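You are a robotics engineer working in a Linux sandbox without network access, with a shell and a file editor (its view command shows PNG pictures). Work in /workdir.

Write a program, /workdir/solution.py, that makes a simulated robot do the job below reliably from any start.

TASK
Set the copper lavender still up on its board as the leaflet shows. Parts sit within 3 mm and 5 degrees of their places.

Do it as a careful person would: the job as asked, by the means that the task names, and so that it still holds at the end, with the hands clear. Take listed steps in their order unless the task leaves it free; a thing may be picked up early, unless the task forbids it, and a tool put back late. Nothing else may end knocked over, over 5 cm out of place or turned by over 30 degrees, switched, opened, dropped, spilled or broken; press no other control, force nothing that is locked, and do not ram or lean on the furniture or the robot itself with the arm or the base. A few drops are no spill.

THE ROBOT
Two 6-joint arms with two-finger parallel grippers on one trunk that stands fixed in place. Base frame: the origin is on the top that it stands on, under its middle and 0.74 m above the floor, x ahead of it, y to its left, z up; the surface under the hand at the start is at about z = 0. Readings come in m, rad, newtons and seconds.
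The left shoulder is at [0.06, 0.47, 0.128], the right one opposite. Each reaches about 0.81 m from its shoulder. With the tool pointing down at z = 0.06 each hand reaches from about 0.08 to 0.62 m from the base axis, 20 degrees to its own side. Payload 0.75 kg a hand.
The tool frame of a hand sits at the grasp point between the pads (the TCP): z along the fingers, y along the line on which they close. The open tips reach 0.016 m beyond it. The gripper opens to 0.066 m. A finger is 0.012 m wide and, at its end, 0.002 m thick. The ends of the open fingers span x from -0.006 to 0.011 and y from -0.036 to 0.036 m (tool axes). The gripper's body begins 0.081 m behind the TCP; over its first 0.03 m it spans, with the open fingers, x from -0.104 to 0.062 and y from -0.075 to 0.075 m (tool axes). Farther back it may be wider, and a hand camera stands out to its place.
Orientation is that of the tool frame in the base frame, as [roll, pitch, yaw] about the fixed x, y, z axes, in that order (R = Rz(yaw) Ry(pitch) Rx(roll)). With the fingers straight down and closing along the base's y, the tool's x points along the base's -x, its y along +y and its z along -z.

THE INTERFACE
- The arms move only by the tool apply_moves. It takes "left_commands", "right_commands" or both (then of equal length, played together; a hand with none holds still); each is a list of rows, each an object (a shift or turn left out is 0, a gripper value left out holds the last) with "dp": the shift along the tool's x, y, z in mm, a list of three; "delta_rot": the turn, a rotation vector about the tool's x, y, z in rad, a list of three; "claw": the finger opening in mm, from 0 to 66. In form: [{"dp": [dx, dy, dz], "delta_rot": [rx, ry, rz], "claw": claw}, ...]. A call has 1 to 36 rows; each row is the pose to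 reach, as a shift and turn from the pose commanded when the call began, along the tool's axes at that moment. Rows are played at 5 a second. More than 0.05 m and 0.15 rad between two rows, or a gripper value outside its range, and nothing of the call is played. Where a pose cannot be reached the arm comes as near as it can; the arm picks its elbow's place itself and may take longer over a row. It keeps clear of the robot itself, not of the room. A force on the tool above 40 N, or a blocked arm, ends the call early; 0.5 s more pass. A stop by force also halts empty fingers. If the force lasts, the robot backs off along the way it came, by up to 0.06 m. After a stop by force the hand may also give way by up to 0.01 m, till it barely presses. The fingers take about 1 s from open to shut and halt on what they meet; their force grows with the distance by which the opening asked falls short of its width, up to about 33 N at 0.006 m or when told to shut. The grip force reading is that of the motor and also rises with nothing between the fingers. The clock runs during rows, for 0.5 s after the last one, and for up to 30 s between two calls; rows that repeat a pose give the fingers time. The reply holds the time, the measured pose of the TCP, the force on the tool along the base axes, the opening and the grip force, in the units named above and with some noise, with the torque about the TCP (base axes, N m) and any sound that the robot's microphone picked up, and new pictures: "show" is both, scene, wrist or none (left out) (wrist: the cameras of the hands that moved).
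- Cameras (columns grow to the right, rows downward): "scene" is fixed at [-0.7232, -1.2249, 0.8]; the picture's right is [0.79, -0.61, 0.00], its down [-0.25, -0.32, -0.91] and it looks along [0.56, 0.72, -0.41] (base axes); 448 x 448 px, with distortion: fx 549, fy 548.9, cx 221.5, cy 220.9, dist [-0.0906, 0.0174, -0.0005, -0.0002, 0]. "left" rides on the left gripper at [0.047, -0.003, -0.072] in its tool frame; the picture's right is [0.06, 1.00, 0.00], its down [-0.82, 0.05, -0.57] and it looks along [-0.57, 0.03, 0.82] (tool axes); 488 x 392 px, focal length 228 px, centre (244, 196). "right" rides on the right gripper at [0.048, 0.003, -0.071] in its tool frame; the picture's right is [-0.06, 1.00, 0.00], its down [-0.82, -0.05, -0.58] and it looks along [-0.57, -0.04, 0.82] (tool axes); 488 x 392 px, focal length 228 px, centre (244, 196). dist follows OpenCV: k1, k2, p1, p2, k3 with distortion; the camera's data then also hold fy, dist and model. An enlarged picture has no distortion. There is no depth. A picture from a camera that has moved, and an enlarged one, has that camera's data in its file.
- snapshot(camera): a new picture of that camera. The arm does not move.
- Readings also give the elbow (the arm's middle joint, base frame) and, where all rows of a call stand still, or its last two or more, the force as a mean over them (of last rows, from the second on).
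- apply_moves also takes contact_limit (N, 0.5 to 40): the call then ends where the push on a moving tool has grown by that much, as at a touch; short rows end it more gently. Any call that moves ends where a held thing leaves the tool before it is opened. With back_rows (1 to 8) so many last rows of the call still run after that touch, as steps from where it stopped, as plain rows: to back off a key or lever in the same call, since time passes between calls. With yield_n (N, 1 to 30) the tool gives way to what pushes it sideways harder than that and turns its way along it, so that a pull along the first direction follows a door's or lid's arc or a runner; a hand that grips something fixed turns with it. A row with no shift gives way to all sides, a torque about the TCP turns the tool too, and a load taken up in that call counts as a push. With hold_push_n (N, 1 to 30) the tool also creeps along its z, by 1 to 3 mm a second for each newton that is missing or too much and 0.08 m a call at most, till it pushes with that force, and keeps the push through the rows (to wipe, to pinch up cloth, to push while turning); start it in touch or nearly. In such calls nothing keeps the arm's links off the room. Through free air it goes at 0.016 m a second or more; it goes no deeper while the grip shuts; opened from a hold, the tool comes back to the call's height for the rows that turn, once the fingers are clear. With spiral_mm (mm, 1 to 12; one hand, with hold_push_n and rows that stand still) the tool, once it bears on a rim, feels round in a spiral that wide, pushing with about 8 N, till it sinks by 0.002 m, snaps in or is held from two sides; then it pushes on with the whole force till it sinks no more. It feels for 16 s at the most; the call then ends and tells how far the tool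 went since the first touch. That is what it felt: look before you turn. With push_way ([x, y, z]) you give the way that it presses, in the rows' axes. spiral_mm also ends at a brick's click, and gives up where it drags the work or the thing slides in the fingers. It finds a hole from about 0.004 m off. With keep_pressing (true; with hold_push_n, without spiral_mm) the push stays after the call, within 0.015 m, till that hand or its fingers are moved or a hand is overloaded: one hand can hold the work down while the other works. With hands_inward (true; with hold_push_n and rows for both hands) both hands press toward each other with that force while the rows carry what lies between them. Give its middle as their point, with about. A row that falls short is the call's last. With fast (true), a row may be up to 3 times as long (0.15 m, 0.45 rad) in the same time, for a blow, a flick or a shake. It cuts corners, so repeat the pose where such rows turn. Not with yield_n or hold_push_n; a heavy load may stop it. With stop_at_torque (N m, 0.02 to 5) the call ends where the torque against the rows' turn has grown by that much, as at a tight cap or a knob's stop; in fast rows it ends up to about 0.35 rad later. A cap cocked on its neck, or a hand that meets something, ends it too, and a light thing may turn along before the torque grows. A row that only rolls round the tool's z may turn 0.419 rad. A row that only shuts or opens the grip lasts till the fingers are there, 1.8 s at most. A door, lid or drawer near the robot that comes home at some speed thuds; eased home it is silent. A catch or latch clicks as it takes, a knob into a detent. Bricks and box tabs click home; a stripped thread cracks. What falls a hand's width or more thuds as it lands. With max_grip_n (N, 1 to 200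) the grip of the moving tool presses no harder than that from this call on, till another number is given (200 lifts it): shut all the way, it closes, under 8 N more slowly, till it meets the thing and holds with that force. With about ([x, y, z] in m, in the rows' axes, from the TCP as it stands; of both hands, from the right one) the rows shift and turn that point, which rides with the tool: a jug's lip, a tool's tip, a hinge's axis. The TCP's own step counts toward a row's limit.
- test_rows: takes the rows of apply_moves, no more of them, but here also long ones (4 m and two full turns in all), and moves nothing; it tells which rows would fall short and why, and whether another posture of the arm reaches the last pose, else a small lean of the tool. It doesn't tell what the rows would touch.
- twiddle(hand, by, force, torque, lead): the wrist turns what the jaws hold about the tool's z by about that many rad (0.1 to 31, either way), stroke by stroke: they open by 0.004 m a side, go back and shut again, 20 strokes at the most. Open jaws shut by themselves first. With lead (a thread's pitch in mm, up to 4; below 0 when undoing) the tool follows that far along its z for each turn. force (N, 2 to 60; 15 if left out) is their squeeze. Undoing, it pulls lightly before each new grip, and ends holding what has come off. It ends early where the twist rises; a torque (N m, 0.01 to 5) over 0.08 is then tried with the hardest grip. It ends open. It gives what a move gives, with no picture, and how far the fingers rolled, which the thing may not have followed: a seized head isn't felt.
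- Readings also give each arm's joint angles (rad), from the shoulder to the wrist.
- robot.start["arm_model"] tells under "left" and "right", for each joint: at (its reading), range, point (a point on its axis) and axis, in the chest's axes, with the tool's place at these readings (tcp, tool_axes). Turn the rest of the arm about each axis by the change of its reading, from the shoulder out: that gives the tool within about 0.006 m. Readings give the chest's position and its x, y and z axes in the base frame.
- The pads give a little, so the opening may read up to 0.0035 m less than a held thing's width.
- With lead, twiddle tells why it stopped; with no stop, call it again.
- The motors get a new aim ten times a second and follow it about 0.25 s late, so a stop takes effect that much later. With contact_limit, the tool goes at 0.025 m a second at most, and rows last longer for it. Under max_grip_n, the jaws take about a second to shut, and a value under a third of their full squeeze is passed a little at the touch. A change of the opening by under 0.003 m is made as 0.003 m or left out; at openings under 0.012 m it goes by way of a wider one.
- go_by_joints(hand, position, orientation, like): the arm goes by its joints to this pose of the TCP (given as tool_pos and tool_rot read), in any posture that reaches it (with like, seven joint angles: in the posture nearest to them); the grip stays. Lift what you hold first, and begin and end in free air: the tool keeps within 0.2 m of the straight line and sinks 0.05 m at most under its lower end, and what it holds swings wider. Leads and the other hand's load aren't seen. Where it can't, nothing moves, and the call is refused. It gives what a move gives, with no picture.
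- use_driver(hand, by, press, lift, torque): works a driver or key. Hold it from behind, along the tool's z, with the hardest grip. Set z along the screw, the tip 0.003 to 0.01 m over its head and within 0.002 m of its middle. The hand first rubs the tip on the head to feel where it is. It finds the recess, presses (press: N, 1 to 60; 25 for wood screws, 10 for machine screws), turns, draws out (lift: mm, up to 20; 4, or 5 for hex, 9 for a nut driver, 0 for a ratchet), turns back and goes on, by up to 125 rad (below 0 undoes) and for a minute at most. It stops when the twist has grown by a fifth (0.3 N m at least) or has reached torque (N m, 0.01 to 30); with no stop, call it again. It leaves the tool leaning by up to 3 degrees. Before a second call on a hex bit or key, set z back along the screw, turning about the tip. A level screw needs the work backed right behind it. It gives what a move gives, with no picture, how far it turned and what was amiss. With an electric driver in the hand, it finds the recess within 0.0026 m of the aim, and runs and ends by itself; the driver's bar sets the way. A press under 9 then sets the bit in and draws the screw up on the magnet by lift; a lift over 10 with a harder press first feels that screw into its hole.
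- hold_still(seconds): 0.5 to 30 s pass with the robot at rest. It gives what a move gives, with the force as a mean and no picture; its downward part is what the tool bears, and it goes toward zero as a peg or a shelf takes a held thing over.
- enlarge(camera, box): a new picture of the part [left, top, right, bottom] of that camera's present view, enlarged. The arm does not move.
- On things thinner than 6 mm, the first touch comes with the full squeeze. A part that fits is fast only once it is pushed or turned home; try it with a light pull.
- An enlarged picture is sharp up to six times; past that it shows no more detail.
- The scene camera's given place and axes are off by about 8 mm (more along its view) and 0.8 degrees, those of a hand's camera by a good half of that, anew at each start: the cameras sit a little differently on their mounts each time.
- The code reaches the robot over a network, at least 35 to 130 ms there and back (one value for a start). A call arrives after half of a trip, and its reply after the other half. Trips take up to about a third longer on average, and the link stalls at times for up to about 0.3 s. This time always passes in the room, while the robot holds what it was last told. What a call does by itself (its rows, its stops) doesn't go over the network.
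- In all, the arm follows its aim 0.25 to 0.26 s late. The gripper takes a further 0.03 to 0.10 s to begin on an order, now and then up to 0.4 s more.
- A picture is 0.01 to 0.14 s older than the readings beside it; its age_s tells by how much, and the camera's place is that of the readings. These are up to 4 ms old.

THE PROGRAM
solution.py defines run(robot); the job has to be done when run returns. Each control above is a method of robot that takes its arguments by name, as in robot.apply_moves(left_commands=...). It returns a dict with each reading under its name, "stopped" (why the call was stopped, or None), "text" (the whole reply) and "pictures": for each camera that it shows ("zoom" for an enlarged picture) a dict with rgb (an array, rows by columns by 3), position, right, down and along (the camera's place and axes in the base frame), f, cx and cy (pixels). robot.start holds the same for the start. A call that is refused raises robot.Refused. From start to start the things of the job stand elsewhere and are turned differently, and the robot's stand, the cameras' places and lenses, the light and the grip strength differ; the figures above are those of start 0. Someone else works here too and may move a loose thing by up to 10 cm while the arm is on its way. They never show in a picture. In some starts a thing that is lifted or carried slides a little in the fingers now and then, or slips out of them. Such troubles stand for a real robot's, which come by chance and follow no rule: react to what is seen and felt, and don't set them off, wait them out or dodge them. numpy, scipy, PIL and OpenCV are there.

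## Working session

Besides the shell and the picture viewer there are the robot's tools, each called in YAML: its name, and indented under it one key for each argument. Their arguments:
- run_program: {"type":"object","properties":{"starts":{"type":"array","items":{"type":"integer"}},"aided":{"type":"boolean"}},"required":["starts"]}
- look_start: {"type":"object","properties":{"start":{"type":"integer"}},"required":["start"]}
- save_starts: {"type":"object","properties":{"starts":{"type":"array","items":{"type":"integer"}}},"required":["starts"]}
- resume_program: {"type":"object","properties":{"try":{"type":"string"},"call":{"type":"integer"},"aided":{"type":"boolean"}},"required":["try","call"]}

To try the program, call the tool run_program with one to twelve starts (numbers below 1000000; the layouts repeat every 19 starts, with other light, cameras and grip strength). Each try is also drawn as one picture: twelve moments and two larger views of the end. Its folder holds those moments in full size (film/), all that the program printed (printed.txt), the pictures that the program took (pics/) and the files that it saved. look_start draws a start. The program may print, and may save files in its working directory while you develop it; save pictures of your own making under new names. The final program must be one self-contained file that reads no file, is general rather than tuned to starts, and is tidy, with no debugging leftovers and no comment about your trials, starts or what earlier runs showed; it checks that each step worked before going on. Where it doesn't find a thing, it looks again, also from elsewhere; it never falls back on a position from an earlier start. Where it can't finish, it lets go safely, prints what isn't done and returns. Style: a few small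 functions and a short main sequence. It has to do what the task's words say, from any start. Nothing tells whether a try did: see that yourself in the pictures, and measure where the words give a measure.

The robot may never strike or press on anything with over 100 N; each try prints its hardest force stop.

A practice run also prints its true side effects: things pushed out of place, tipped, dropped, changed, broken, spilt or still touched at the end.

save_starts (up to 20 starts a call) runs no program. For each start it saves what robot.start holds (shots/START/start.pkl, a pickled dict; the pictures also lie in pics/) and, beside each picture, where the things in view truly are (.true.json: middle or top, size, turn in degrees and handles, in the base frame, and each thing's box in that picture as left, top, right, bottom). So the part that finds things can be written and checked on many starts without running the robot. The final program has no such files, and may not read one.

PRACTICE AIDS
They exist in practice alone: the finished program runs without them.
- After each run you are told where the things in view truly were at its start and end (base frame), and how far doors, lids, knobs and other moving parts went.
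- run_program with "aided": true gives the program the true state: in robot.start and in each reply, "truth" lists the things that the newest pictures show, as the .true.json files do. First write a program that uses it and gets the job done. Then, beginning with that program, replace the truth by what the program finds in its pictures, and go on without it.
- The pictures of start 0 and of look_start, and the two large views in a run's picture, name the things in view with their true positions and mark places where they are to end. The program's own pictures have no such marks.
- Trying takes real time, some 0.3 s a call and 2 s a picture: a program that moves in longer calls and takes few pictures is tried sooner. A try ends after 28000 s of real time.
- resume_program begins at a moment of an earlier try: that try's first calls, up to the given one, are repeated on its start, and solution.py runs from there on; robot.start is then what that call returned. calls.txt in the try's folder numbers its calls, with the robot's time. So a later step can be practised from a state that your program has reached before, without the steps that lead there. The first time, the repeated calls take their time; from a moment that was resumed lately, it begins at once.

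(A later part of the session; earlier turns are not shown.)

```bash
cd /workdir; cat src/d_see.py src/e_plan.py
```

```text
# -------------------------------------------------------------------------------------- seeing

def camera_pose(picture):
    axes = Rotation.from_matrix(np.array([picture[key] for key in ('right', 'down', 'along')]).T)
    return rigid(np.array(picture['position']) * 1000, axes.as_matrix())


class View:
    """A picture from a hand's camera, with the robot's own parts masked out."""

    def __init__(self, picture, arm, other):
        self.arm, self.q, self.rgb = arm, arm.q, picture['rgb']
        self.focal, self.centre = picture['f'], np.array([picture['cx'], picture['cy']]) - .5
        self.mount = inv(arm.reading @ LENS) @ camera_pose(picture)
        self.lab = cv2.GaussianBlur(cv2.cvtColor(np.float32(self.rgb) / 255, cv2.COLOR_RGB2Lab), (0, 0), .6)
        self.hands = [(hand, hand.q, hand.opening) for hand in (arm, other)]

    def lens(self, q=None):
        return self.arm.tool(self.q if q is None else q) @ LENS @ step(self.arm.errors[MOUNT])

    def camera(self, q=None):
        return self.lens(q) @ self.mount

    def pixels(self, local):
        return local[..., :2] / np.maximum(local[..., 2:], 5) * self.focal + self.centre

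    def clear(self):
        """1 where nothing of the robot is in the way."""
        mask, inward = np.ones(self.rgb.shape[:2], np.uint8), inv(self.camera())
        for hand, q, opening in self.hands:
            tool = hand.tool(q)
            for side in (-1, 1):
                corners = carry(inward @ tool, finger(opening, side))
                if hand is self.arm or corners[:, 2].min() > 20:
                    hull = cv2.convexHull(np.int32(self.pixels(corners)))
                    cv2.fillConvexPoly(mask, hull, 0)
                    cv2.polylines(mask, [hull], True, 0, 5 + int(2 * self.focal / max(corners[0, 2], 80)))
            for ball in hand.balls(tool[None])[0] if hand is not self.arm else ():
                centre = carry(inward, ball[None, :3])[0]
                if centre[2] > 1.5 * ball[3]:
                    size = ball[3] * self.focal * norm(centre) / centre[2] ** 2
                    cv2.circle(mask, np.int32(self.pixels(centre)).tolist(), int(size), 0, -1)
        return mask

    def edges(self, pixels, normals, reach):
        """The six strongest edges across each point, within its reach: offsets and strengths."""
        run = np.arange(-np.ceil(reach.max()) - 1, np.ceil(reach.max()) + 1.1, .5)
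        profile = 0
        for aside in (-1.5, 0, 1.5):
            grid = np.float32((pixels + aside * normals[:, ::-1] * [1, -1])[:, None] + run[:, None] * normals[:, None])
            profile += cv2.remap(self.lab, grid, None, cv2.INTER_CUBIC, borderMode=cv2.BORDER_REPLICATE) / 3
        slope = norm(profile[:, 2:] - profile[:, :-2], axis=2)
        left, middle, right = slope[:, :-2], slope[:, 1:-1], slope[:, 2:]
        peak = (middle > left) & (middle >= right) & (abs(run[2:-2]) <= reach[:, None])
        offsets = run[2:-2] + .25 * peak * (left - right) / np.minimum(left - 2 * middle + right, -1e-6)
        best = np.argsort(-middle * peak, axis=1)[:, :6]
        strength = np.take_along_axis(middle * peak, best, 1)
        return np.take_along_axis(offsets, best, 1), strength ** 2 / (strength ** 2 + 2.5 ** 2) * (1 + strength / 20) ** .5


class Thing:
    """A thing's shape and pose; while it is held, the pose is counted from the tool."""

    def __init__(self, name, pieces, slot):
        self.name, self.pieces, self.slot = name, pieces, slot
        self.pose, self.hand = None, None

    def place(self):
        return self.hand.tool() @ self.pose if self.hand else self.pose

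    def middle(self):
        return carry(self.place(), np.array([[0, 0, MIDDLES[self.name]]]))[0]


def match(gains, offsets, strength, noise, start, reach, tries, scatter):
    """The state, in standard deviations, that lays the most contour points on edges."""
    basis = np.linalg.svd(gains, full_matrices=False)[2][:24]
    gains, states = gains @ basis.T, start @ basis.T + RANDOM.normal(size=(tries, len(basis))) * scatter * (np.arange(tries) > 0)[:, None]
    for shrink in .65 ** np.arange(10):
        width = .8 ** 2 + (reach * shrink) ** 2
        pull = strength * np.exp(-(offsets - (states @ gains.T)[..., None]) ** 2 / (2 * width[:, None]))
        total = pull.sum(2) + 1e-9
        weight = total / (total + .25) / (noise * width / .8 ** 2)
        normal = np.eye(len(basis)) + (gains.T * weight[:, None]) @ gains
        states = np.linalg.solve(normal, ((weight * (pull * offsets).sum(2) / total) @ gains)[..., None])[..., 0]
    best = np.argmax(np.log1p(total / .25) @ (.8 ** 2 / noise) - (states ** 2).sum(1) / 2)
    return states[best] @ basis, weight[best], np.minimum(pull[best].max(1) / .5, 1)


class Belief:
    """A Kalman filter over the errors of the arms and the poses of the things."""

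    def __init__(self, robot):
        self.arms = [Arm(robot, side, np.arange(21) + 21 * k) for k, side in enumerate(('left', 'right'))]
        self.things = {name: Thing(name, pieces, np.arange(6) + 42 + 6 * k) for k, (name, pieces) in enumerate(SHAPES.items())}
        self.size = 42 + 6 * len(SHAPES)
        self.doubt = np.zeros((self.size, self.size))
        self.first_views = {arm: View(robot.start['pictures'][arm.side], arm, self.other(arm)) for arm in self.arms}
        self.done = []
        self.forget()

    def forget(self):
        self.doubt[:] = 0
        for thing in self.things.values():
            thing.pose = None
        for arm in self.arms:
            arm.errors = 0 * arm.errors
            self.loosen(arm, ARM_SIGMAS)

    def other(self, arm):
        return self.arms[arm is self.arms[0]]

    def loosen(self, item, sigmas, axes=None):
        root = np.diag(sigmas) if axes is None else twists(axes) @ np.diag(sigmas)
        self.doubt[np.ix_(item.slot[:len(root)], item.slot[:len(root)])] += root @ root.T

    def unsettle(self, thing, sigmas):
        """More doubt about a thing's pose, along and about the base's axes through its middle."""
        self.loosen(thing, sigmas, inv(thing.pose) @ frame(*thing.middle()))

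    def put(self, thing, pose, sigmas=(), hand=None, base=None):
        """Gives a thing a new pose; on a base, it shares the doubt about the base's pose."""
        thing.pose, thing.hand = pose, hand
        link = np.eye(self.size)
        link[thing.slot] = 0
        if base:
            link[np.ix_(thing.slot, base.slot)] = twists(inv(pose) @ base.pose)
        self.doubt = link @ self.doubt @ link.T
        if len(sigmas):
            self.unsettle(thing, sigmas)

    def shift(self, change):
        for arm in self.arms:
            arm.errors = arm.errors + change[arm.slot]
        for thing in self.things.values():
            if thing.pose is not None:
                thing.pose = thing.pose @ step(change[thing.slot])

    def look(self, arm, at=None, size=0):
        """A picture from the hand's camera, enlarged round a place if one is given."""
        if at is None:
            return View(arm.robot.snapshot(camera=arm.side)['pictures'][arm.side], arm, self.other(arm))
        wide = self.first_views[arm]
        local = carry(inv(wide.camera(arm.q)), at[None])[0]
        full = np.array(wide.rgb.shape[1::-1])
        half = full / 2 * np.clip(size * wide.focal / local[2] / full[1], 1 / 6, 1)
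        middle = np.clip(wide.pixels(local), half, full - half)
        box = np.int32(np.round(np.r_[middle - half, middle + half])).tolist()
        return View(arm.robot.enlarge(camera=arm.side, box=box)['pictures']['zoom'], arm, self.other(arm))

    def visible(self, view, thing, clear):
        """The thing's contour points that the view can show, in the base frame."""
        camera, pose = view.camera(), thing.place()
        eye = carry(inv(pose), camera[None, :3, 3])[0]
        rows = np.vstack([piece.contour(eye, 6 * norm(eye) / view.focal) for piece in thing.pieces])
        rows = np.c_[carry(pose, rows[:, :3]), rows[:, 3:6] @ pose[:3, :3].T, rows[:, 6]]
        pixels = np.float32(view.pixels(carry(inv(camera), rows[:, :3])))
        if clear is not None and len(rows):
            rows = rows[cv2.remap(clear, pixels[None], None, cv2.INTER_NEAREST)[0] > 0]
        for other in self.things.values():
            if other.pose is not None and clear is not None:
                inward = inv(other.place())
                for piece in other.pieces:
                    rows = rows[~piece.hides(carry(inward, rows[:, :3]), carry(inward, camera[None, :3, 3])[0])]
        return rows

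    def gains(self, view, thing, points, normals):
        """How far the points move along their normals in the picture as the state changes."""
        camera = view.camera()
        local = carry(inv(camera), points)
        pull = np.c_[normals, -(normals * local[:, :2]).sum(1) / local[:, 2]] * view.focal / local[:, 2:] @ camera[:3, :3].T
        motion = -view.arm.spread(view.q, self.size)
        motion[:, view.arm.slot[MOUNT]] -= twists(view.lens())
        motion[:, thing.slot] += twists(thing.place())
        if thing.hand:
            motion += thing.hand.spread(thing.hand.q, self.size)
        swelling = .003 * (pull * (points - points.mean(0))).sum(1)
        return np.c_[pull, np.cross(points, pull)] @ motion, swelling, view.focal / local[:, 2]

    def measure(self, view, thing, clear, root, blur):
        """The thing's contour in one view: gains, edges near it, noise and search widths."""
        rows = self.visible(view, thing, clear)
        if len(rows) < 8:
            return None
        inward = inv(view.camera())
        pixels = view.pixels(carry(inward, rows[:, :3]))
        normals = unit(view.pixels(carry(inward, rows[:, :3] + .01 * unit(rows[:, 3:6]))) - pixels)[:, ::-1] * [1, -1]
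        gains, swelling, scale = self.gains(view, thing, rows[:, :3], normals)
        reach = np.minimum(norm(gains @ root, axis=1) * blur, 20) + .5
        noise = (.4 ** 2 + (.12 * scale) ** 2) * max(1, len(rows) / 40) / rows[:, 6]
        return gains @ root, swelling, *view.edges(pixels, normals, 2.5 * reach + 2), noise, reach, rows[:, 6]

    def root(self):
        scale = np.sqrt(np.diag(self.doubt)) + 1e-12
        values, vectors = np.linalg.eigh(self.doubt / scale / scale[:, None])
        return scale[:, None] * vectors[:, values > 1e-9] * np.sqrt(values[values > 1e-9])

    def fit(self, views, things, needed=.5, masked=True, tries=32):
        """Fits things to the views. Gives the share of contour found; keeps the result if that is enough."""
        for arm, q in [(view.arm, view.q) for view in views] + [(thing.hand, thing.hand.q) for thing in things if thing.hand]:
            self.loosen(arm, [min(.003 * norm(q - arm.last_seen), .0012)] * 6)
            arm.last_seen = q
        root = self.root()
        masks = [cv2.erode(view.clear, np.ones((5, 5)), borderValue=0) if masked else None for view in views]
        state, share = np.zeros(root.shape[1]), 0
        for blur, tries in ((1, tries), (.25, 8), (.04, 1)):
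            found = [self.measure(view, thing, mask, root, blur) for view, mask in zip(views, masks) for thing in things]
            found = [one for one in found if one]
            if not found:
                share = 0
                break
            gains, _, offsets, strength, noise, reach, worth = (np.concatenate(column) for column in zip(*found))
            offsets = offsets + (gains @ state)[:, None]
            gains = np.c_[gains, block_diag(*(one[1][:, None] for one in found))]
            new, weight, hits = match(gains, offsets, strength, noise, np.r_[state, [0] * len(found)], reach / 2, tries, blur)
            self.shift(root @ (new[:len(state)] - state))
            state, share = new[:len(state)], np.average(hits, weights=worth)
        if share < needed:
            self.shift(-root @ state)
        else:
            self.doubt = root @ inv(np.eye(gains.shape[1]) + gains.T * weight @ gains)[:len(state), :len(state)] @ root.T
        return share


# ------------------------------------------------------------------------------ keeping clear
# Obstacles are upright cylinders: x, y, radius, bottom, top.

FIXTURES = [(0, 0, 1e4, -1e3, 0), (0, 0, 45, 0, 40), (0, 0, 25, 0, 900),
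            *((60, y, radius, 0, high) for y in (-470, 470) for radius, high in ((105, 25), (65, 170)))]
# A camera's angles over the table, its distances, and its angles away from what it looks at.
SIDE_VIEWS = np.radians([20, 30, 40, 52]), (230, 290, 360), (0, .45)
HIGH_VIEWS = np.radians([48, 60, 72]), (330, 400), (0, .2, .4)
UNSEEN = [(0, 0, 1e4, 0, 140), (900, 0, 340, 0, 270)]
BULK = dict(
    board=[*((x, y, 38, 0, 19) for x in range(-132, 133, 44) for y in (-30, 30)), (STAND_X, 0, 41, 0, 74)],
    burner=[(0, 0, 22, 0, 31)], ring=[(0, 0, 40, 0, 48)], boiler=[(0, 0, 46, 0, 42), (0, 0, 29, 0, 64)],
    column=[(0, 0, 29, 0, 50)], sieve=[(0, 0, 24, 0, 19), (0, 0, 6, 0, 34)], head=[(0, 0, 33, 0, 38), (0, 0, 10, 0, 62)],
    flask=[(0, 0, 21, 0, 28), (0, 0, 11, 0, 39)], cooler=[(0, 0, 35, 0, 70), (0, 0, 9, 0, 93), (50, 0, 8, 0, 15), (68, 0, 8, 0, 12)],
    pipe=[(-70, 0, 9, 79, 134), (70, 0, 9, 19, 80), *((x, 0, 9, 94 - .42 * x, 114 - .42 * x) for x in range(-50, 60, 20))],
    holder=[*((x, 0, 36, 0, 10) for x in (-70, -25, 25, 70)), (-70, 0, 14, 0, 89), (70, 0, 14, 0, 29)],
    leaflet=[(x + 25, y, 25, 0, min(2 * x + 50, 270)) for x in range(0, 150, 24) for y in range(-200, 201, 25)])


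def bulk(name, pose):
    """A thing as obstacles; where it is not upright, each of its cylinders becomes three."""
    x, y, radius, low, high = np.array(BULK[name], float).T
    count, rows = 1 if pose[2, 2] > .95 else 3, []
    half = (high - low) / count / 2 * abs(pose[2, 2]) + radius * norm(pose[2, :2])
    for share in (np.arange(count) + .5) / count:
        places = carry(pose, np.c_[x, y, low + share * (high - low)])
        rows.append(np.c_[places[:, :2], radius, places[:, 2] - half, places[:, 2] + half])
    return np.vstack(rows)


def load_balls(name):
    """Small balls round the lower and upper rims of a part's bulk."""
    return np.vstack([np.c_[circle(radius - 3, z, 8) + [x, y, 0], [3] * 8]
                      for x, y, radius, low, high in BULK[name] for z in (low + 3, high - 3)])


def gaps(balls, posts):
    """For each pose's balls, the smallest distance to an obstacle."""
    low, high = balls[..., :2].min((0, 1)) - 110, balls[..., :2].max((0, 1)) + 110
    posts = posts[((posts[:, :2] + posts[:, 2:3] > low) & (posts[:, :2] - posts[:, 2:3] < high)).all(1)]
    x, y, z, radius = np.float32(np.moveaxis(balls, -1, 0)[..., None])
    posts = np.float32(posts)
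    aside = np.sqrt((x - posts[:, 0]) ** 2 + (y - posts[:, 1]) ** 2) - posts[:, 2]
    above = np.maximum(posts[:, 3] - z, z - posts[:, 4])
    apart = np.sqrt(np.maximum(aside, 0) ** 2 + np.maximum(above, 0) ** 2) + np.minimum(np.maximum(aside, above), 0)
    return (apart - radius).min((1, 2), initial=60)


def obstacles(world, arm=None, without=()):
    """All that stands about; given an arm, the other arm too."""
    posts = [FIXTURES] + [UNSEEN] * (world.things['leaflet'].pose is None)
    posts += [bulk(name, thing.place()) for name, thing in world.things.items()
              if thing.pose is not None and name not in without and not (arm and thing.hand is arm)]
    if arm:
        other = world.other(arm)
        x, y, z, radius = other.balls(other.tool()[None], other.opening)[0].T
        posts.append(np.c_[x, y, radius, z - radius, z + radius])
    return np.vstack(posts)


def travel(world, arm, goal):
    """Takes the hand, and what it holds, to a pose by a way that keeps clear of everything."""
    posts, start, end = obstacles(world, arm), arm.unpack(arm.tool()), arm.unpack(goal)
    held = [thing for thing in world.things.values() if thing.hand is arm]

    def room(poses):
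        balls = [arm.balls(poses, arm.opening)]
        for thing in held:
            local = load_balls(thing.name)
            balls.append(np.dstack([carry(poses @ thing.pose, local[:, :3]), np.tile(local[:, 3], (len(poses), 1))]))
        return gaps(np.hstack(balls), posts)

    ends = pack(np.array([start, end]))
    end_room, least_slack = room(ends), min(0, *arm.slack(ends)) - .04
    ways = routes(start, end, bool(held)) if end_room[1] > 3 else []
    for (widening, plenty), corners in itertools.product(((.25, 20), (.05, 10)), ways):
        poses = arm.line(corners, 20)
        away = norm(poses[:, None, :3, 3] - ends[:, :3, 3], axis=2)
        needed = np.minimum((end_room - 3 + widening * away).min(1), plenty)
        if arm.slack(poses).min() >= least_slack and (room(poses) >= needed).all():
            arm.trim[:] = 0
            return arm.steer(arm.readings_for(arm.line(corners, 22 if held else 32)), learn=True)
    raise Trouble(f'the {arm.side} hand has no clear way')


def routes(start, end, loaded):
    """Ways from one pose to another, as lists of corners: short ones first, with a load low ones."""
    def over(corner, height):
        return np.r_[corner[:2], max(height, corner[2]), corner[3:]]

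    def effort(corners):
        places = np.array(corners)[:, :3]
        return norm(np.diff(places, axis=0), axis=1) @ (1 + loaded * ((places[1:, 2] + places[:-1, 2]) / 2 - low) / 40)

    low, high = sorted([start[2], end[2]])
    ways = [[start, end]] + [[start, over(start, high + up), over(end, high + up), end] for up in range(0, 150, 15)]
        height = low + (high - low + 140) * RANDOM.random() ** 3
        shares = np.sort(RANDOM.random(2))[:, None]
        turns = np.sort(RANDOM.random(2))[:, None] if tries % 2 else shares
        first, second = start + (end - start) * np.c_[shares, shares, 0 * shares, turns, turns, turns]
        for corner in (first, second):
            corner[:3] = *corner[:2] + RANDOM.normal(size=2) * (20 + tries / 5), height
        ways.append([start, over(start, height), over(first, start[2]), first, second, over(second, end[2]), over(end, height), end])
    return sorted(ways, key=effort)


def post_of(arm, x, y, z, yaw, tilt):
    """A tool pose given for the left arm, in degrees, and mirrored for the right one."""
    return frame(x, y * arm.sign, z, np.radians(yaw) * arm.sign, np.radians(tilt)) @ DOWN


def park(world, arm):
    """Takes an empty hand out of the way and opens it."""
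    post = post_of(arm, 300, 430, 290, -10, 0)
    if norm((arm.tool() - post)[:3, 3]) > 25:
        travel(world, arm, post)
    if arm.opening < 60:
        arm.grip(66)


def lookouts(world, arm, targets, radius, avoid, choices):
    """Tool poses from which the hand's camera sees rims of this radius past its fingers, the best first."""
    bearing, rise, far, off = np.array(list(itertools.product(np.radians(range(0, 360, 12)), *choices))).T
    way = np.c_[np.cos(bearing) * np.cos(rise), np.sin(bearing) * np.cos(rise), -np.sin(rise)]
    eyes = targets.mean(0) - way * far[:, None]
    poses = pack(np.c_[eyes, bearing, .96 - rise + off, 0 * rise]) @ inv(LENS)
    usable = arm.slack(poses) > .03
    if not usable.any():
        return []
    poses, eyes, way, rise, far = (column[usable] for column in (poses, eyes, way, rise, far))
    posts = obstacles(world, arm)
    cost = (np.maximum(60 - gaps(arm.balls(poses, 66), posts), 0) / 12) ** 4 + far / 200 + (rise / .6) ** 2
    cost += (arm.solve(poses)[:, 3] / 1.7) ** 8
    for target, aside in itertools.product(targets, (-radius, 0, radius)):
        ends = target + aside * unit(np.cross(way, [0, 0, 1]))
        rays = ends[:, None] + unit(eyes - ends)[:, None] * np.arange(radius + 25, 220, 14)[:, None]
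        x, y, z = unit(carry(inv(poses @ LENS), ends[:, None])[:, 0]).T
        cost += 2 * ((gaps(np.dstack([rays, 0 * rays[..., 0]]), posts) < 4) | (x < -.36 * z) & (abs(y) > .22) | (x > 0))
    for eye in avoid:
        cost += 4 * (way @ unit(targets.mean(0) - eye)) ** 2
    return poses[np.argsort(cost)[:6]]


def look_out(world, arm, targets, radius, avoid, choices):
    """Takes a free hand to where its camera sees the targets, across other eyes' lines of sight."""
    for pose in lookouts(world, arm, np.array(targets), radius, avoid, choices):
        with contextlib.suppress(Trouble):
            travel(world, arm, pose)
            return world.look(arm)
    raise Trouble(f'the {arm.side} camera has no clear view')
```

```bash
cd /workdir; cat src/f_find.py src/g_grasp.py
```

```text
# ------------------------------------------------------------------------------------- finding

BOARD_POSTS = [(230, 70, 300, 0, 0), (300, 210, 290, -80, 5), (240, 110, 230, -15, 0), (290, 270, 240, -65, 22),
               (410, 160, 270, -130, 8)]
SIDE_POSTS = [(330, 420, 370, -150, -25), (230, 370, 300, -120, -20), (370, 330, 330, 20, -5), (440, 490, 320, -15, -5)]
POST_SHIFTS = [(0, 0, 0, 0, 0), (25, -30, 20, 12, 0), (-20, 35, 15, -12, 0)]
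CELL = 5
GRID = np.stack(np.meshgrid(np.arange(-100, 801, CELL), np.arange(-650, 651, CELL), indexing='ij'), -1)
LEVELS = np.array([4, 14, 24, 34, 44, 58, 72, 86, 100, 114, 128])
OUTLINES = dict(cooler=[(35, 0), (35, 64)], boiler=[(36, 0), (46, 22), (42, 36), (28, 49), (28, 64)],
                column=[(28, 0), (28, 50)], head=[(24, 0), (32, 18), (28, 31), (9, 45)], ring=[(40, 0), (40, 48)],
                burner=[(22, 0), (22, 15), (8, 25)], sieve=[(23, 10), (22, 20)], flask=[(21, 0), (21, 20), (10, 31), (10, 39)])
COLOURS = dict(board='yellow', leaflet='white', pipe='copper', cooler='copper', boiler='copper', column='copper',
               head='copper', ring='black', burner='yellow', sieve='purple', flask='blue')


def on_grid(view, image, z):
    """What the picture shows of each grid cell at a height."""
    pixels = view.pixels(carry(inv(view.camera()), np.dstack([GRID, np.full(GRID.shape[:2], z)])))
    return cv2.remap(image, np.float32(pixels), None, cv2.INTER_LINEAR)


def colour_maps(view):
    """Which pixels have which colour, judged against the colour of the table."""
    tones, clear = np.log(np.float32(cv2.GaussianBlur(view.rgb, (0, 0), .7)) + 8), view.clear
    table = (on_grid(view, clear, 0) > 0) & (norm(GRID - view.camera()[:2, 3], axis=2) < 450)
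    red, green, blue = np.moveaxis(tones - np.median(on_grid(view, tones, 0)[table], 0), 2, 0)
    warm, deep = red - green, green - blue
    black = (np.maximum(red, blue) < -.85) & (deep < .7)
    copper = (warm > .4 - .27 * np.exp(-1.8 * np.maximum(deep, 0))) & (deep > -.2) & ((red > -.85) | (warm > .45))
    maps = dict(copper=copper, black=black & ~copper, yellow=(deep > .22) & ~copper & ~black,
                purple=(deep < -.42) & (warm > -.12), blue=(warm < -.24) & (deep < -.22),
                white=(deep < -.11) & (abs(warm + .12) < .12) & (blue > .1))
    return {name: np.float32(mask * clear) for name, mask in {**maps, 'seen': 1}.items()}


def colour_space(views):
    """For each colour, the share of the views that show it in each cell of the space over the table."""
    sums = {}
    for view in views:
        maps = colour_maps(view)
        image = np.dstack(list(maps.values()))
        nearness = (400 / np.maximum(norm(GRID - view.camera()[:2, 3], axis=2), 400)) ** 4
        cells = np.array([np.dstack([on_grid(view, image[..., k:k + 4].copy(), z) for k in (0, 4)]) for z in LEVELS])
        for k, name in enumerate(maps):
            sums[name] = sums.get(name, 0) + cells[..., k] * np.float32(nearness)
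    return {name: (cells / (sums['seen'] + .1)) ** 2 for name, cells in sums.items()}


def rests(name):
    """The poses in which a thing can lie on a level top, with its middle over the origin; upright first."""
    if name not in OUTLINES:
        return [np.eye(4)] + [frame(0, side * MIDDLES['pipe'], z, lean=side * np.pi / 2) for z in (7.5, 17) for side in (-1, 1)]
    radii, heights = np.array(OUTLINES[name]).T
    return [frame(MIDDLES[name] * np.sin(tilt), 0, max(radii * np.sin(tilt) - heights * np.cos(tilt)), tilt=tilt)
            for tilt in np.radians([0, 90, 28, 180, 120, 55, 150])]


@functools.cache
def template(name, rest):
    """Points where a thing's colour should show and, in a second list, points just beyond it."""
    box = np.array(list(itertools.product(np.arange(-234, 236, 4.), np.arange(-234, 236, 4.), LEVELS)))
    local = carry(inv(rests(name)[rest]), box)
    x, y, z = local.T
    if name == 'board':
        beyond = np.where(z == BOARD_TOP, np.maximum(abs(x) - 160, abs(y) - 60), np.inf)
    elif name == 'leaflet':
        beyond = np.where((z == LEVELS[0]) & (x < 30), np.maximum(-x, abs(y) - 210), np.inf)
    elif name == 'pipe':
        beyond = np.full(len(box), np.inf)
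        beyond[abs(y) < 24] = norm(local[abs(y) < 24, None] - chop(np.array(PIPE_LINE), 3)[0], axis=2).min(1) - 5
    else:
        radii, heights = np.array(OUTLINES[name]).T
        beyond = np.hypot(x, y) - np.interp(z, heights, radii, left=-20, right=-20)
    return box[(beyond < 0) & (beyond > (-7 if name in ('ring', 'column') else -99))], box[(beyond > 4) & (beyond < 18)]


def peaks(space, name, yaws, allowed=1, rest=0):
    """Level poses in which a thing's colour shows best, one after the other."""
    inside, outside = template(name, rest)
    points = np.vstack([inside, outside])
    weights = np.r_[np.full(len(inside), 1 / len(inside)), np.full(len(outside), -1 / len(outside))]
    half = int(norm(points[:, :2], axis=1).max() / CELL) + 1
    scores = []
    for yaw in np.radians(yaws):
        cells = np.int32(np.round(carry(frame(yaw=yaw), points)[:, :2] / CELL)) + half
        kernels = np.zeros((len(LEVELS), 2 * half + 1, 2 * half + 1), np.float32)
        np.add.at(kernels, (np.searchsorted(LEVELS, points[:, 2]), *cells.T), weights)
        scores.append(sum(cv2.filter2D(level, -1, kernel, borderType=cv2.BORDER_CONSTANT)
                          for level, kernel in zip(space[COLOURS[name]], kernels) if kernel.any()))
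    scores = np.array(scores) * allowed
    while scores.max() > .08:
        turn, *cell = np.unravel_index(scores.argmax(), scores.shape)
        yield frame(*GRID[tuple(cell)], 0, np.radians(yaws[turn]))
        scores *= norm(GRID - GRID[tuple(cell)], axis=2) > 35


def sight_fingers(world, view):
    """Finds out from the edges of its own fingers how a camera sits on the hand."""
    fingers = world.things['fingers']
    corners = [finger(view.hands[0][2], side) for side in (-1, 1)]
    fingers.pieces = [Tube(one[pair]) for one in corners for pair in ([0, 1], [2, 3], [1, 4])]
    now, view.arm.q = view.arm.q, view.q
    world.put(fingers, np.eye(4), hand=view.arm)
    world.loosen(fingers, [.1] * 3 + [.001] * 3)
    share = world.fit([view], [fingers], .85, masked=False, tries=100)
    fingers.pose, fingers.hand, view.arm.q = None, None, now
    return share >= .85


def calibrate(world, views):
    """Finds the board and, from it and the fingers, the errors of both arms and cameras. Tells whether it did."""
    board = world.things['board']
    for first in views:
        world.forget()
        if not all(any(sight_fingers(world, view) for view in views if view.arm is arm) for arm in world.arms):
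            break
        guess = next(peaks(colour_space([first]), 'board', range(0, 180, 3)), frame())
        shares = []
        for yaw in (0, np.pi):
            world.put(board, guess @ frame(yaw=yaw), [6, 6, 0, 0, 0, .04])
            shares.append(world.fit([first], [board], needed=2))
        world.put(board, guess @ frame(yaw=np.pi * np.argmax(shares)), [100, 100, 0, 0, 0, .3])
        left = [first] + [view for view in views if view is not first]
        for _ in range(2):
            left = [view for view in left if world.fit([view], [board], .75, tries=200) < .75]
        if all(sum(view.arm is arm for view in left) <= 1 for arm in world.arms):
            return True
    world.forget()
    return False


def free_cells(world, name, fallen):
    """The grid cells in which a part may be. It may fall on the board, but a brass one doesn't show there."""
    free = np.ones(GRID.shape[:2], np.uint8)
    for x, y, radius, low, _ in obstacles(world, without=['holder'] * (name == 'pipe') + ['board'] * (fallen and name != 'burner')):
        if 0 <= low + 1 < 30 and radius < 200:
            cv2.circle(free, np.int32(((x, y) - GRID[0, 0]) / CELL + .5)[::-1].tolist(), int((radius + 14) / CELL), 0, -1)
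    return free


def on_board(world, place, margin=0):
    return (abs(carry(inv(world.things['board'].pose), place[None])[0, :2]) < np.array([160, 60]) + margin).all()


def showing(world, views, thing, count):
    """The nearest views that would show a good deal of a thing."""
    def shows(view):
        return len(world.visible(view, thing, view.clear)) > .4 * len(world.visible(view, thing, None))

    near = sorted(views, key=lambda view: norm(view.camera()[:3, 3] - thing.middle()))
    return list(itertools.islice(filter(shows, near), count))


def turn_to_spout(views, pose):
    """Turns the cooler's pose to where a thin piece of copper sticks out."""
    poses = np.array([pose @ frame(yaw=yaw) for yaw in np.radians(range(0, 360, 3))])
    probes = carry(poses, np.array([(x, y, 9) for y in (-11, 0, 11) for x in range(42, 70, 3)]))
    scores = np.zeros(len(poses))
    for view in sorted(views, key=lambda view: norm(view.camera()[:3, 3] - pose[:3, 3]))[:10]:
        pixels = np.float32(view.pixels(carry(inv(view.camera()), probes)))
        left, on, right = np.split(cv2.remap(colour_maps(view)['copper'], pixels, None, cv2.INTER_LINEAR), 3, 1)
        scores += (on * (1 - left) * (1 - right)).sum(1)
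    return poses[np.argmax(scores + np.roll(scores, 1) + np.roll(scores, -1))]


def standing_guesses(world, views, space, name, area=1):
    """Where a part may stand upright on the table, and how far off that may be."""
    free = free_cells(world, name, fallen=False) * area
    for pose in itertools.islice(peaks(space, name, range(0, 360, 5) if name == 'pipe' else [0], free), 5):
        yield turn_to_spout(views, pose) if name == 'cooler' else pose, [5, 5, .2, .002, .002, .07]


def fallen_guesses(world, views, space, name, area, place):
    """Where a part may have come to rest after a fall near a place, upright or on its side."""
    def landed(pose):
        return raised(pose, BOARD_TOP * on_board(world, pose[:3, 3]))

    wide, free, poses = [7, 7, 3, .12, .12, .15], free_cells(world, name, fallen=True) * area, rests(name)
    if name == 'pipe':
        for rest in range(1, len(poses)):
            for pose in itertools.islice(peaks(space, name, range(0, 360, 5), free, rest), 3):
                yield landed(pose) @ poses[rest], wide
        return
    likely = [landed(pose) for pose in itertools.islice(peaks(space, name, range(0, 360, 30), free, 1), 2)]
    nearby = [landed(frame(*place[:2] + shift)) for shift in sorted(itertools.product(range(-45, 46, 15), repeat=2), key=norm)]
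    for pose in likely + nearby:
        yield turn_to_spout(views, pose) if name == 'cooler' else pose, wide
    for pose, rest in itertools.product(likely, poses[1:]):
        for yaw in np.arange(0, 2 * np.pi, .42 / (norm(rest[:2, 2]) + .01)):
            yield pose @ frame(yaw=yaw) @ rest, wide


def locate(world, views, name, guesses, least_views):
    """Tries guesses at a part's pose against the edges in the views and keeps the best, if it is good."""
    thing, board, trials = world.things[name], world.things['board'], [(0, 0)]
    for pose, sigmas in guesses:
        world.put(thing, pose, sigmas, base=board)
        near = showing(world, views, thing, 3)
        if len(near) >= least_views:
            trials.append((world.fit(near, [thing], needed=2, tries=120), len(trials), pose, sigmas, near))
        thing.pose = None
        if max(trials)[0] > .91:
            break
    share, _, *best = max(trials)
    if share > .7:
        world.put(thing, *best[:2], base=board)
        if world.fit(best[2], [thing], .76, tries=120) < .76:
            thing.pose = None
    note_holder(world)
    return thing.pose is not None


def note_holder(world):
    """While the pipe stands in its holder, it tells where that is."""
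    pipe = world.things['pipe']
    if pipe.pose is not None and abs(pipe.place()[2, 3]) < 4 and pipe.place()[2, 2] > .995:
        world.put(world.things['holder'], pipe.place())


def survey(world, posts):
    """Pictures of the table from each post, by both hands."""
    views = []
    for arm in world.arms:
        park(world, world.other(arm))
        for pose in (post_of(arm, *post) for post in posts):
            while gaps(arm.balls(pose[None], 66), obstacles(world))[0] < 25 and pose[2, 3] < 350:
                pose = raised(pose, 15)
            with contextlib.suppress(Trouble):
                travel(world, arm, pose)
                views.append(world.look(arm))
    return views


def overview(world):
    """Finds the board and the leaflet that stands beyond it, if need be from other posts. Gives the views."""
    board, leaflet = world.things['board'], world.things['leaflet']
    for shift in POST_SHIFTS:
        views = survey(world, np.add(BOARD_POSTS, shift))
        if calibrate(world, views):
            views += survey(world, np.add(SIDE_POSTS, shift))
            beyond = GRID[..., 0] > board.pose[0, 3] + 60
            leaflet.pose = next(peaks(colour_space(views), 'leaflet', range(-30, 31, 2), beyond), None)
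            if leaflet.pose is not None:
                return views
    raise Trouble('the board and its leaflet were not found')


def find_all(world):
    """Looks the table over, and searches for each part that this doesn't show."""
    views = overview(world)
    space = colour_space(views)
    for name in ('pipe', 'boiler', 'cooler', 'column', 'head', 'ring', 'burner', 'sieve', 'flask'):
        locate(world, views, name, standing_guesses(world, views, space, name), 1)
    for thing in (world.things[name] for name in PARTS if world.things[name].pose is None):
        with contextlib.suppress(Trouble):
            search(world, thing)


def standing(world):
    """The board and what is seen of the parts set up on it."""
    return [world.things[name] for name in ('board', *world.done) if name != 'sieve']


def look_round(world, place):
    """Pictures of a place from high up and from three sides."""
    arm, views = world.arms[int(place[1] < 0)], []
    for hand in (world.other(arm), arm):
        park(world, hand)
    for _ in range(3):
        views.append(look_out(world, arm, [place], 60, [view.camera()[:3, 3] for view in views], HIGH_VIEWS))
    world.fit(views, standing(world), .68, tries=100)
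    return views


def search(world, thing):
    """Looks for a part round where it was last, then all over the table and closely at each likely place."""
    def found_near(place):
        views = look_round(world, np.r_[place[:2], place[2] / 2 + 15])
        space, area = colour_space(views), norm(GRID - place[:2], axis=2) < 170
        return locate(world, views, name, itertools.chain(
            [(last, [4, 4, 5, .1, .1, .1])] if last is not None else [], standing_guesses(world, views, space, name, area),
            fallen_guesses(world, views, space, name, area, place)), 2)

    name, last, thing.pose = thing.name, thing.pose, None
    if last is not None and found_near(last[:3, 3]):
        return
    space = colour_space(survey(world, BOARD_POSTS + SIDE_POSTS))
    likely = peaks(space, name, range(0, 360, 15), free_cells(world, name, fallen=True), int(name == 'pipe'))
    if not any(found_near(pose[:3, 3]) for pose in itertools.islice(likely, 4)):
        raise Trouble(f'the {name} was not found')


# ------------------------------------------------------------------------------ choosing poses
# In the leaflet's order. tips: how high over the part's foot the finger tips hold it; width: what
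# lies between them; slant: how many degrees off its axis they may come; base and seat: what it goes
# on, and where; depth: how far it sinks in there; covers: what can't be taken away once it is on.

Part = collections.namedtuple('Part', 'tips width slant base seat depth covers')
PARTS = dict(
    burner=Part(8, 44, 140, 'board', frame(STOVE_X, 0, BOARD_TOP), 4, []),
    ring=Part(28, 3, 60, 'board', frame(STOVE_X, 0, BOARD_TOP), 6, ['burner']),
    boiler=Part(51, 56.6, 60, 'ring', frame(z=39.2), 8.8, ['ring']),
    column=Part(34, 57, 140, 'boiler', frame(z=56), 8, ['boiler']),
    sieve=Part(21.5, 11.8, 65, 'column', frame(z=10), 40, ['column', 'boiler']),
    head=Part(47, 18, 90, 'column', frame(z=42), 8, ['column', 'sieve']),
    flask=Part(9, 42, 140, 'board', frame(FLASK_X, 0, BOARD_TOP), 5, []),
    cooler=Part(73, 18, 75, 'board', frame(STAND_X, 0, 62), 11, ['flask']),
    pipe=Part(104, 12, 70, 'cooler', None, 10, ['head', 'cooler']))
KEYED = ('cooler', 'pipe')
PAD = frame(PAD_X, 0, TIP_Z - 4)
IMPOSSIBLE = 100
Plan = collections.namedtuple('Plan', 'cost arm grasp turn')


def seat_of(world, name):
    """Where a part belongs, going by what it rests on; its play is used to keep the stack straight."""
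    if name == 'pipe':
        high, low = (world.things[end].pose @ [0, 0, z, 1] for end, z in (('head', 62), ('cooler', 92)))
        return frame(*(high + low)[:3] / 2 - PIPE_ENDS.mean(0), np.arctan2(*(low - high)[1::-1]))
    part = PARTS[name]
    seat = world.things[part.base].pose @ part.seat
    off_axis = (world.things['board'].pose @ frame(STOVE_X) - seat)[:2, 3] * (part.base != 'board')
    return frame(*unit(off_axis) * min(norm(off_axis), .6)) @ seat


@functools.cache
def grasps(name):
    """Tool poses in the part's frame. Each row is one way to hold it, turned round its axis."""
    tips, turns = PARTS[name].tips, range(0, 360, 10)
    tilts = np.radians(range(-PARTS[name].slant, PARTS[name].slant + 1, 5))
    if name == 'pipe':
        tube, turns = frame(z=tips, tilt=-.396), [0]
        holds = [tube @ frame(along, lean=np.radians(roll)) @ frame(yaw=flip, tilt=tilt)
                 @ frame(z=-11 if abs(roll) < 50 else 6 * tilt ** 2 - 2) for along in (-30, 0, 30) for flip in (0, np.pi)
                 for roll in (-90, -75, -40, -20, 0, 20, 40, 75, 90) for tilt in tilts]
    else:
        holds = [frame(0, aside, tips + 4 * np.cos(tilt) + 5 * abs(np.sin(tilt)), tilt=tilt)
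                 for tilt in tilts for aside in ((-38.5, 38.5) if name == 'ring' else (0,))]
    return np.array([frame(yaw=yaw) for yaw in np.radians(turns)]) @ np.array(holds)[:, None] @ DOWN @ inv(PAD)


def awkward(world, arm, name, pose, opening, rise):
    """How awkward each grasp on a part at this pose is, the ways back and up from it included."""
    tools = (pose @ grasps(name)).reshape(-1, 4, 4)
    posts = obstacles(world, without=[name] + PARTS[name].covers * int(pose[2, 3] > 5 and name != 'cooler'))
    cost = np.zeros(len(tools))
    for poses in (tools, raised(tools, rise), backed(tools, 50)):
        slack = arm.slack(poses)
        cost += (np.maximum(.2 - slack, 0) / .12) ** 2 + IMPOSSIBLE * (slack < 0) + arm.solve(poses) ** 2 @ [0, 0, 0, .2, 0, .013]
        left = cost < IMPOSSIBLE
        if left.any():
            fingers = arm.balls(poses[left], opening)
            gap = np.minimum(gaps(fingers, posts[posts[:, 4] > 20]), gaps(arm.balls(poses[left]), posts))
            cost[left] += (np.maximum(22 - gap, 0) / 10) ** 2 + IMPOSSIBLE * ((gap < 3) | (fingers[..., 2].min(1) < 3))
    return cost.reshape(grasps(name).shape[:2])


def strain(arm, name, start, goal):
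    """How much each grasp overstrains the joints at the height of the carry and, if the part must turn, halfway."""
    ways, over = grasps(name).reshape(-1, 4, 4), raised(goal, PARTS[name].depth + 30)
    lifted = raised(start @ ways, max((over - start)[2, 3], 30))
    slack = arm.slack(lifted)
    if name in KEYED:
        slack = np.minimum(slack, arm.slack(pack((arm.unpack(lifted) + arm.unpack(over @ ways)) / 2)))
    return (np.minimum(slack, 0) / .12).reshape(grasps(name).shape[:2]) ** 2


def plan_move(world, name, start, goal):
    """The best hand and grasp to take a part from one pose to another, and how it is turned there."""
    part, ways, keyed, plans = PARTS[name], grasps(name), name in KEYED, []
    slant = 8 * (1 + ways[..., 2, 2]) + (name == 'pipe') * (abs(ways[..., 1, 3]) + abs((ways @ PAD)[..., 0, 3])) / 12
    for arm in world.arms:
        fetch = awkward(world, arm, name, start, min(part.width + 24, 66), 30)
        leave = awkward(world, arm, name, goal, part.width + 10, part.depth + 30)
        costs = slant + fetch + strain(arm, name, start, goal) + (leave if keyed else leave.min(1, keepdims=True))
        way, first = np.unravel_index(costs.argmin(), costs.shape)
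        last = first if keyed else leave[way].argmin()
        plans.append(Plan(costs.min(), arm, ways[way, first], ways[way, last] @ inv(ways[way, first])))
    return min(plans, key=lambda plan: plan.cost)


def free_spots(world, thing):
    """Places on the table with room for a part and the fingers, the nearest first."""
    spots = np.array(list(itertools.product(range(130, 520, 40), range(-400, 401, 40), [30], [0])))
    posts = obstacles(world, without=[thing.name])
    room = gaps(spots[:, None] + [0, 0, 0, 80 if thing.name in KEYED else 50], posts[posts[:, 4] > 5])
    spots = spots[room > 15, :2]
    return [frame(*spot) for spot in spots[np.argsort(norm(spots - thing.middle()[:2], axis=1))]]


def plan_stopover(world, thing, goal):
    """Where to put a part down to grip it anew: upright, or so nearly that it rights itself, or on its side."""
    name, poses = thing.name, rests(thing.name)
    for rest in poses[1:3] if name == 'pipe' else [poses[0], poses[2], poses[1]]:
        options = []
        for spot in free_spots(world, thing)[:40]:
            spot = spot @ frame(yaw=RANDOM.uniform(0, 2 * np.pi)) @ rest
            plan = plan_move(world, name, thing.pose, spot)
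            if plan.cost < IMPOSSIBLE:
                onward = min(plan_move(world, name, spot @ plan.turn, goal).cost, IMPOSSIBLE)
                options.append((plan.cost + onward + norm((spot - thing.pose)[:2, 3]) / 100, len(options), spot, plan))
            if len(options) >= 6 and min(options)[0] < 15:
                break
        if options:
            return min(options)[2:]
    raise Trouble(f'the {name} cannot be gripped where it is')
```

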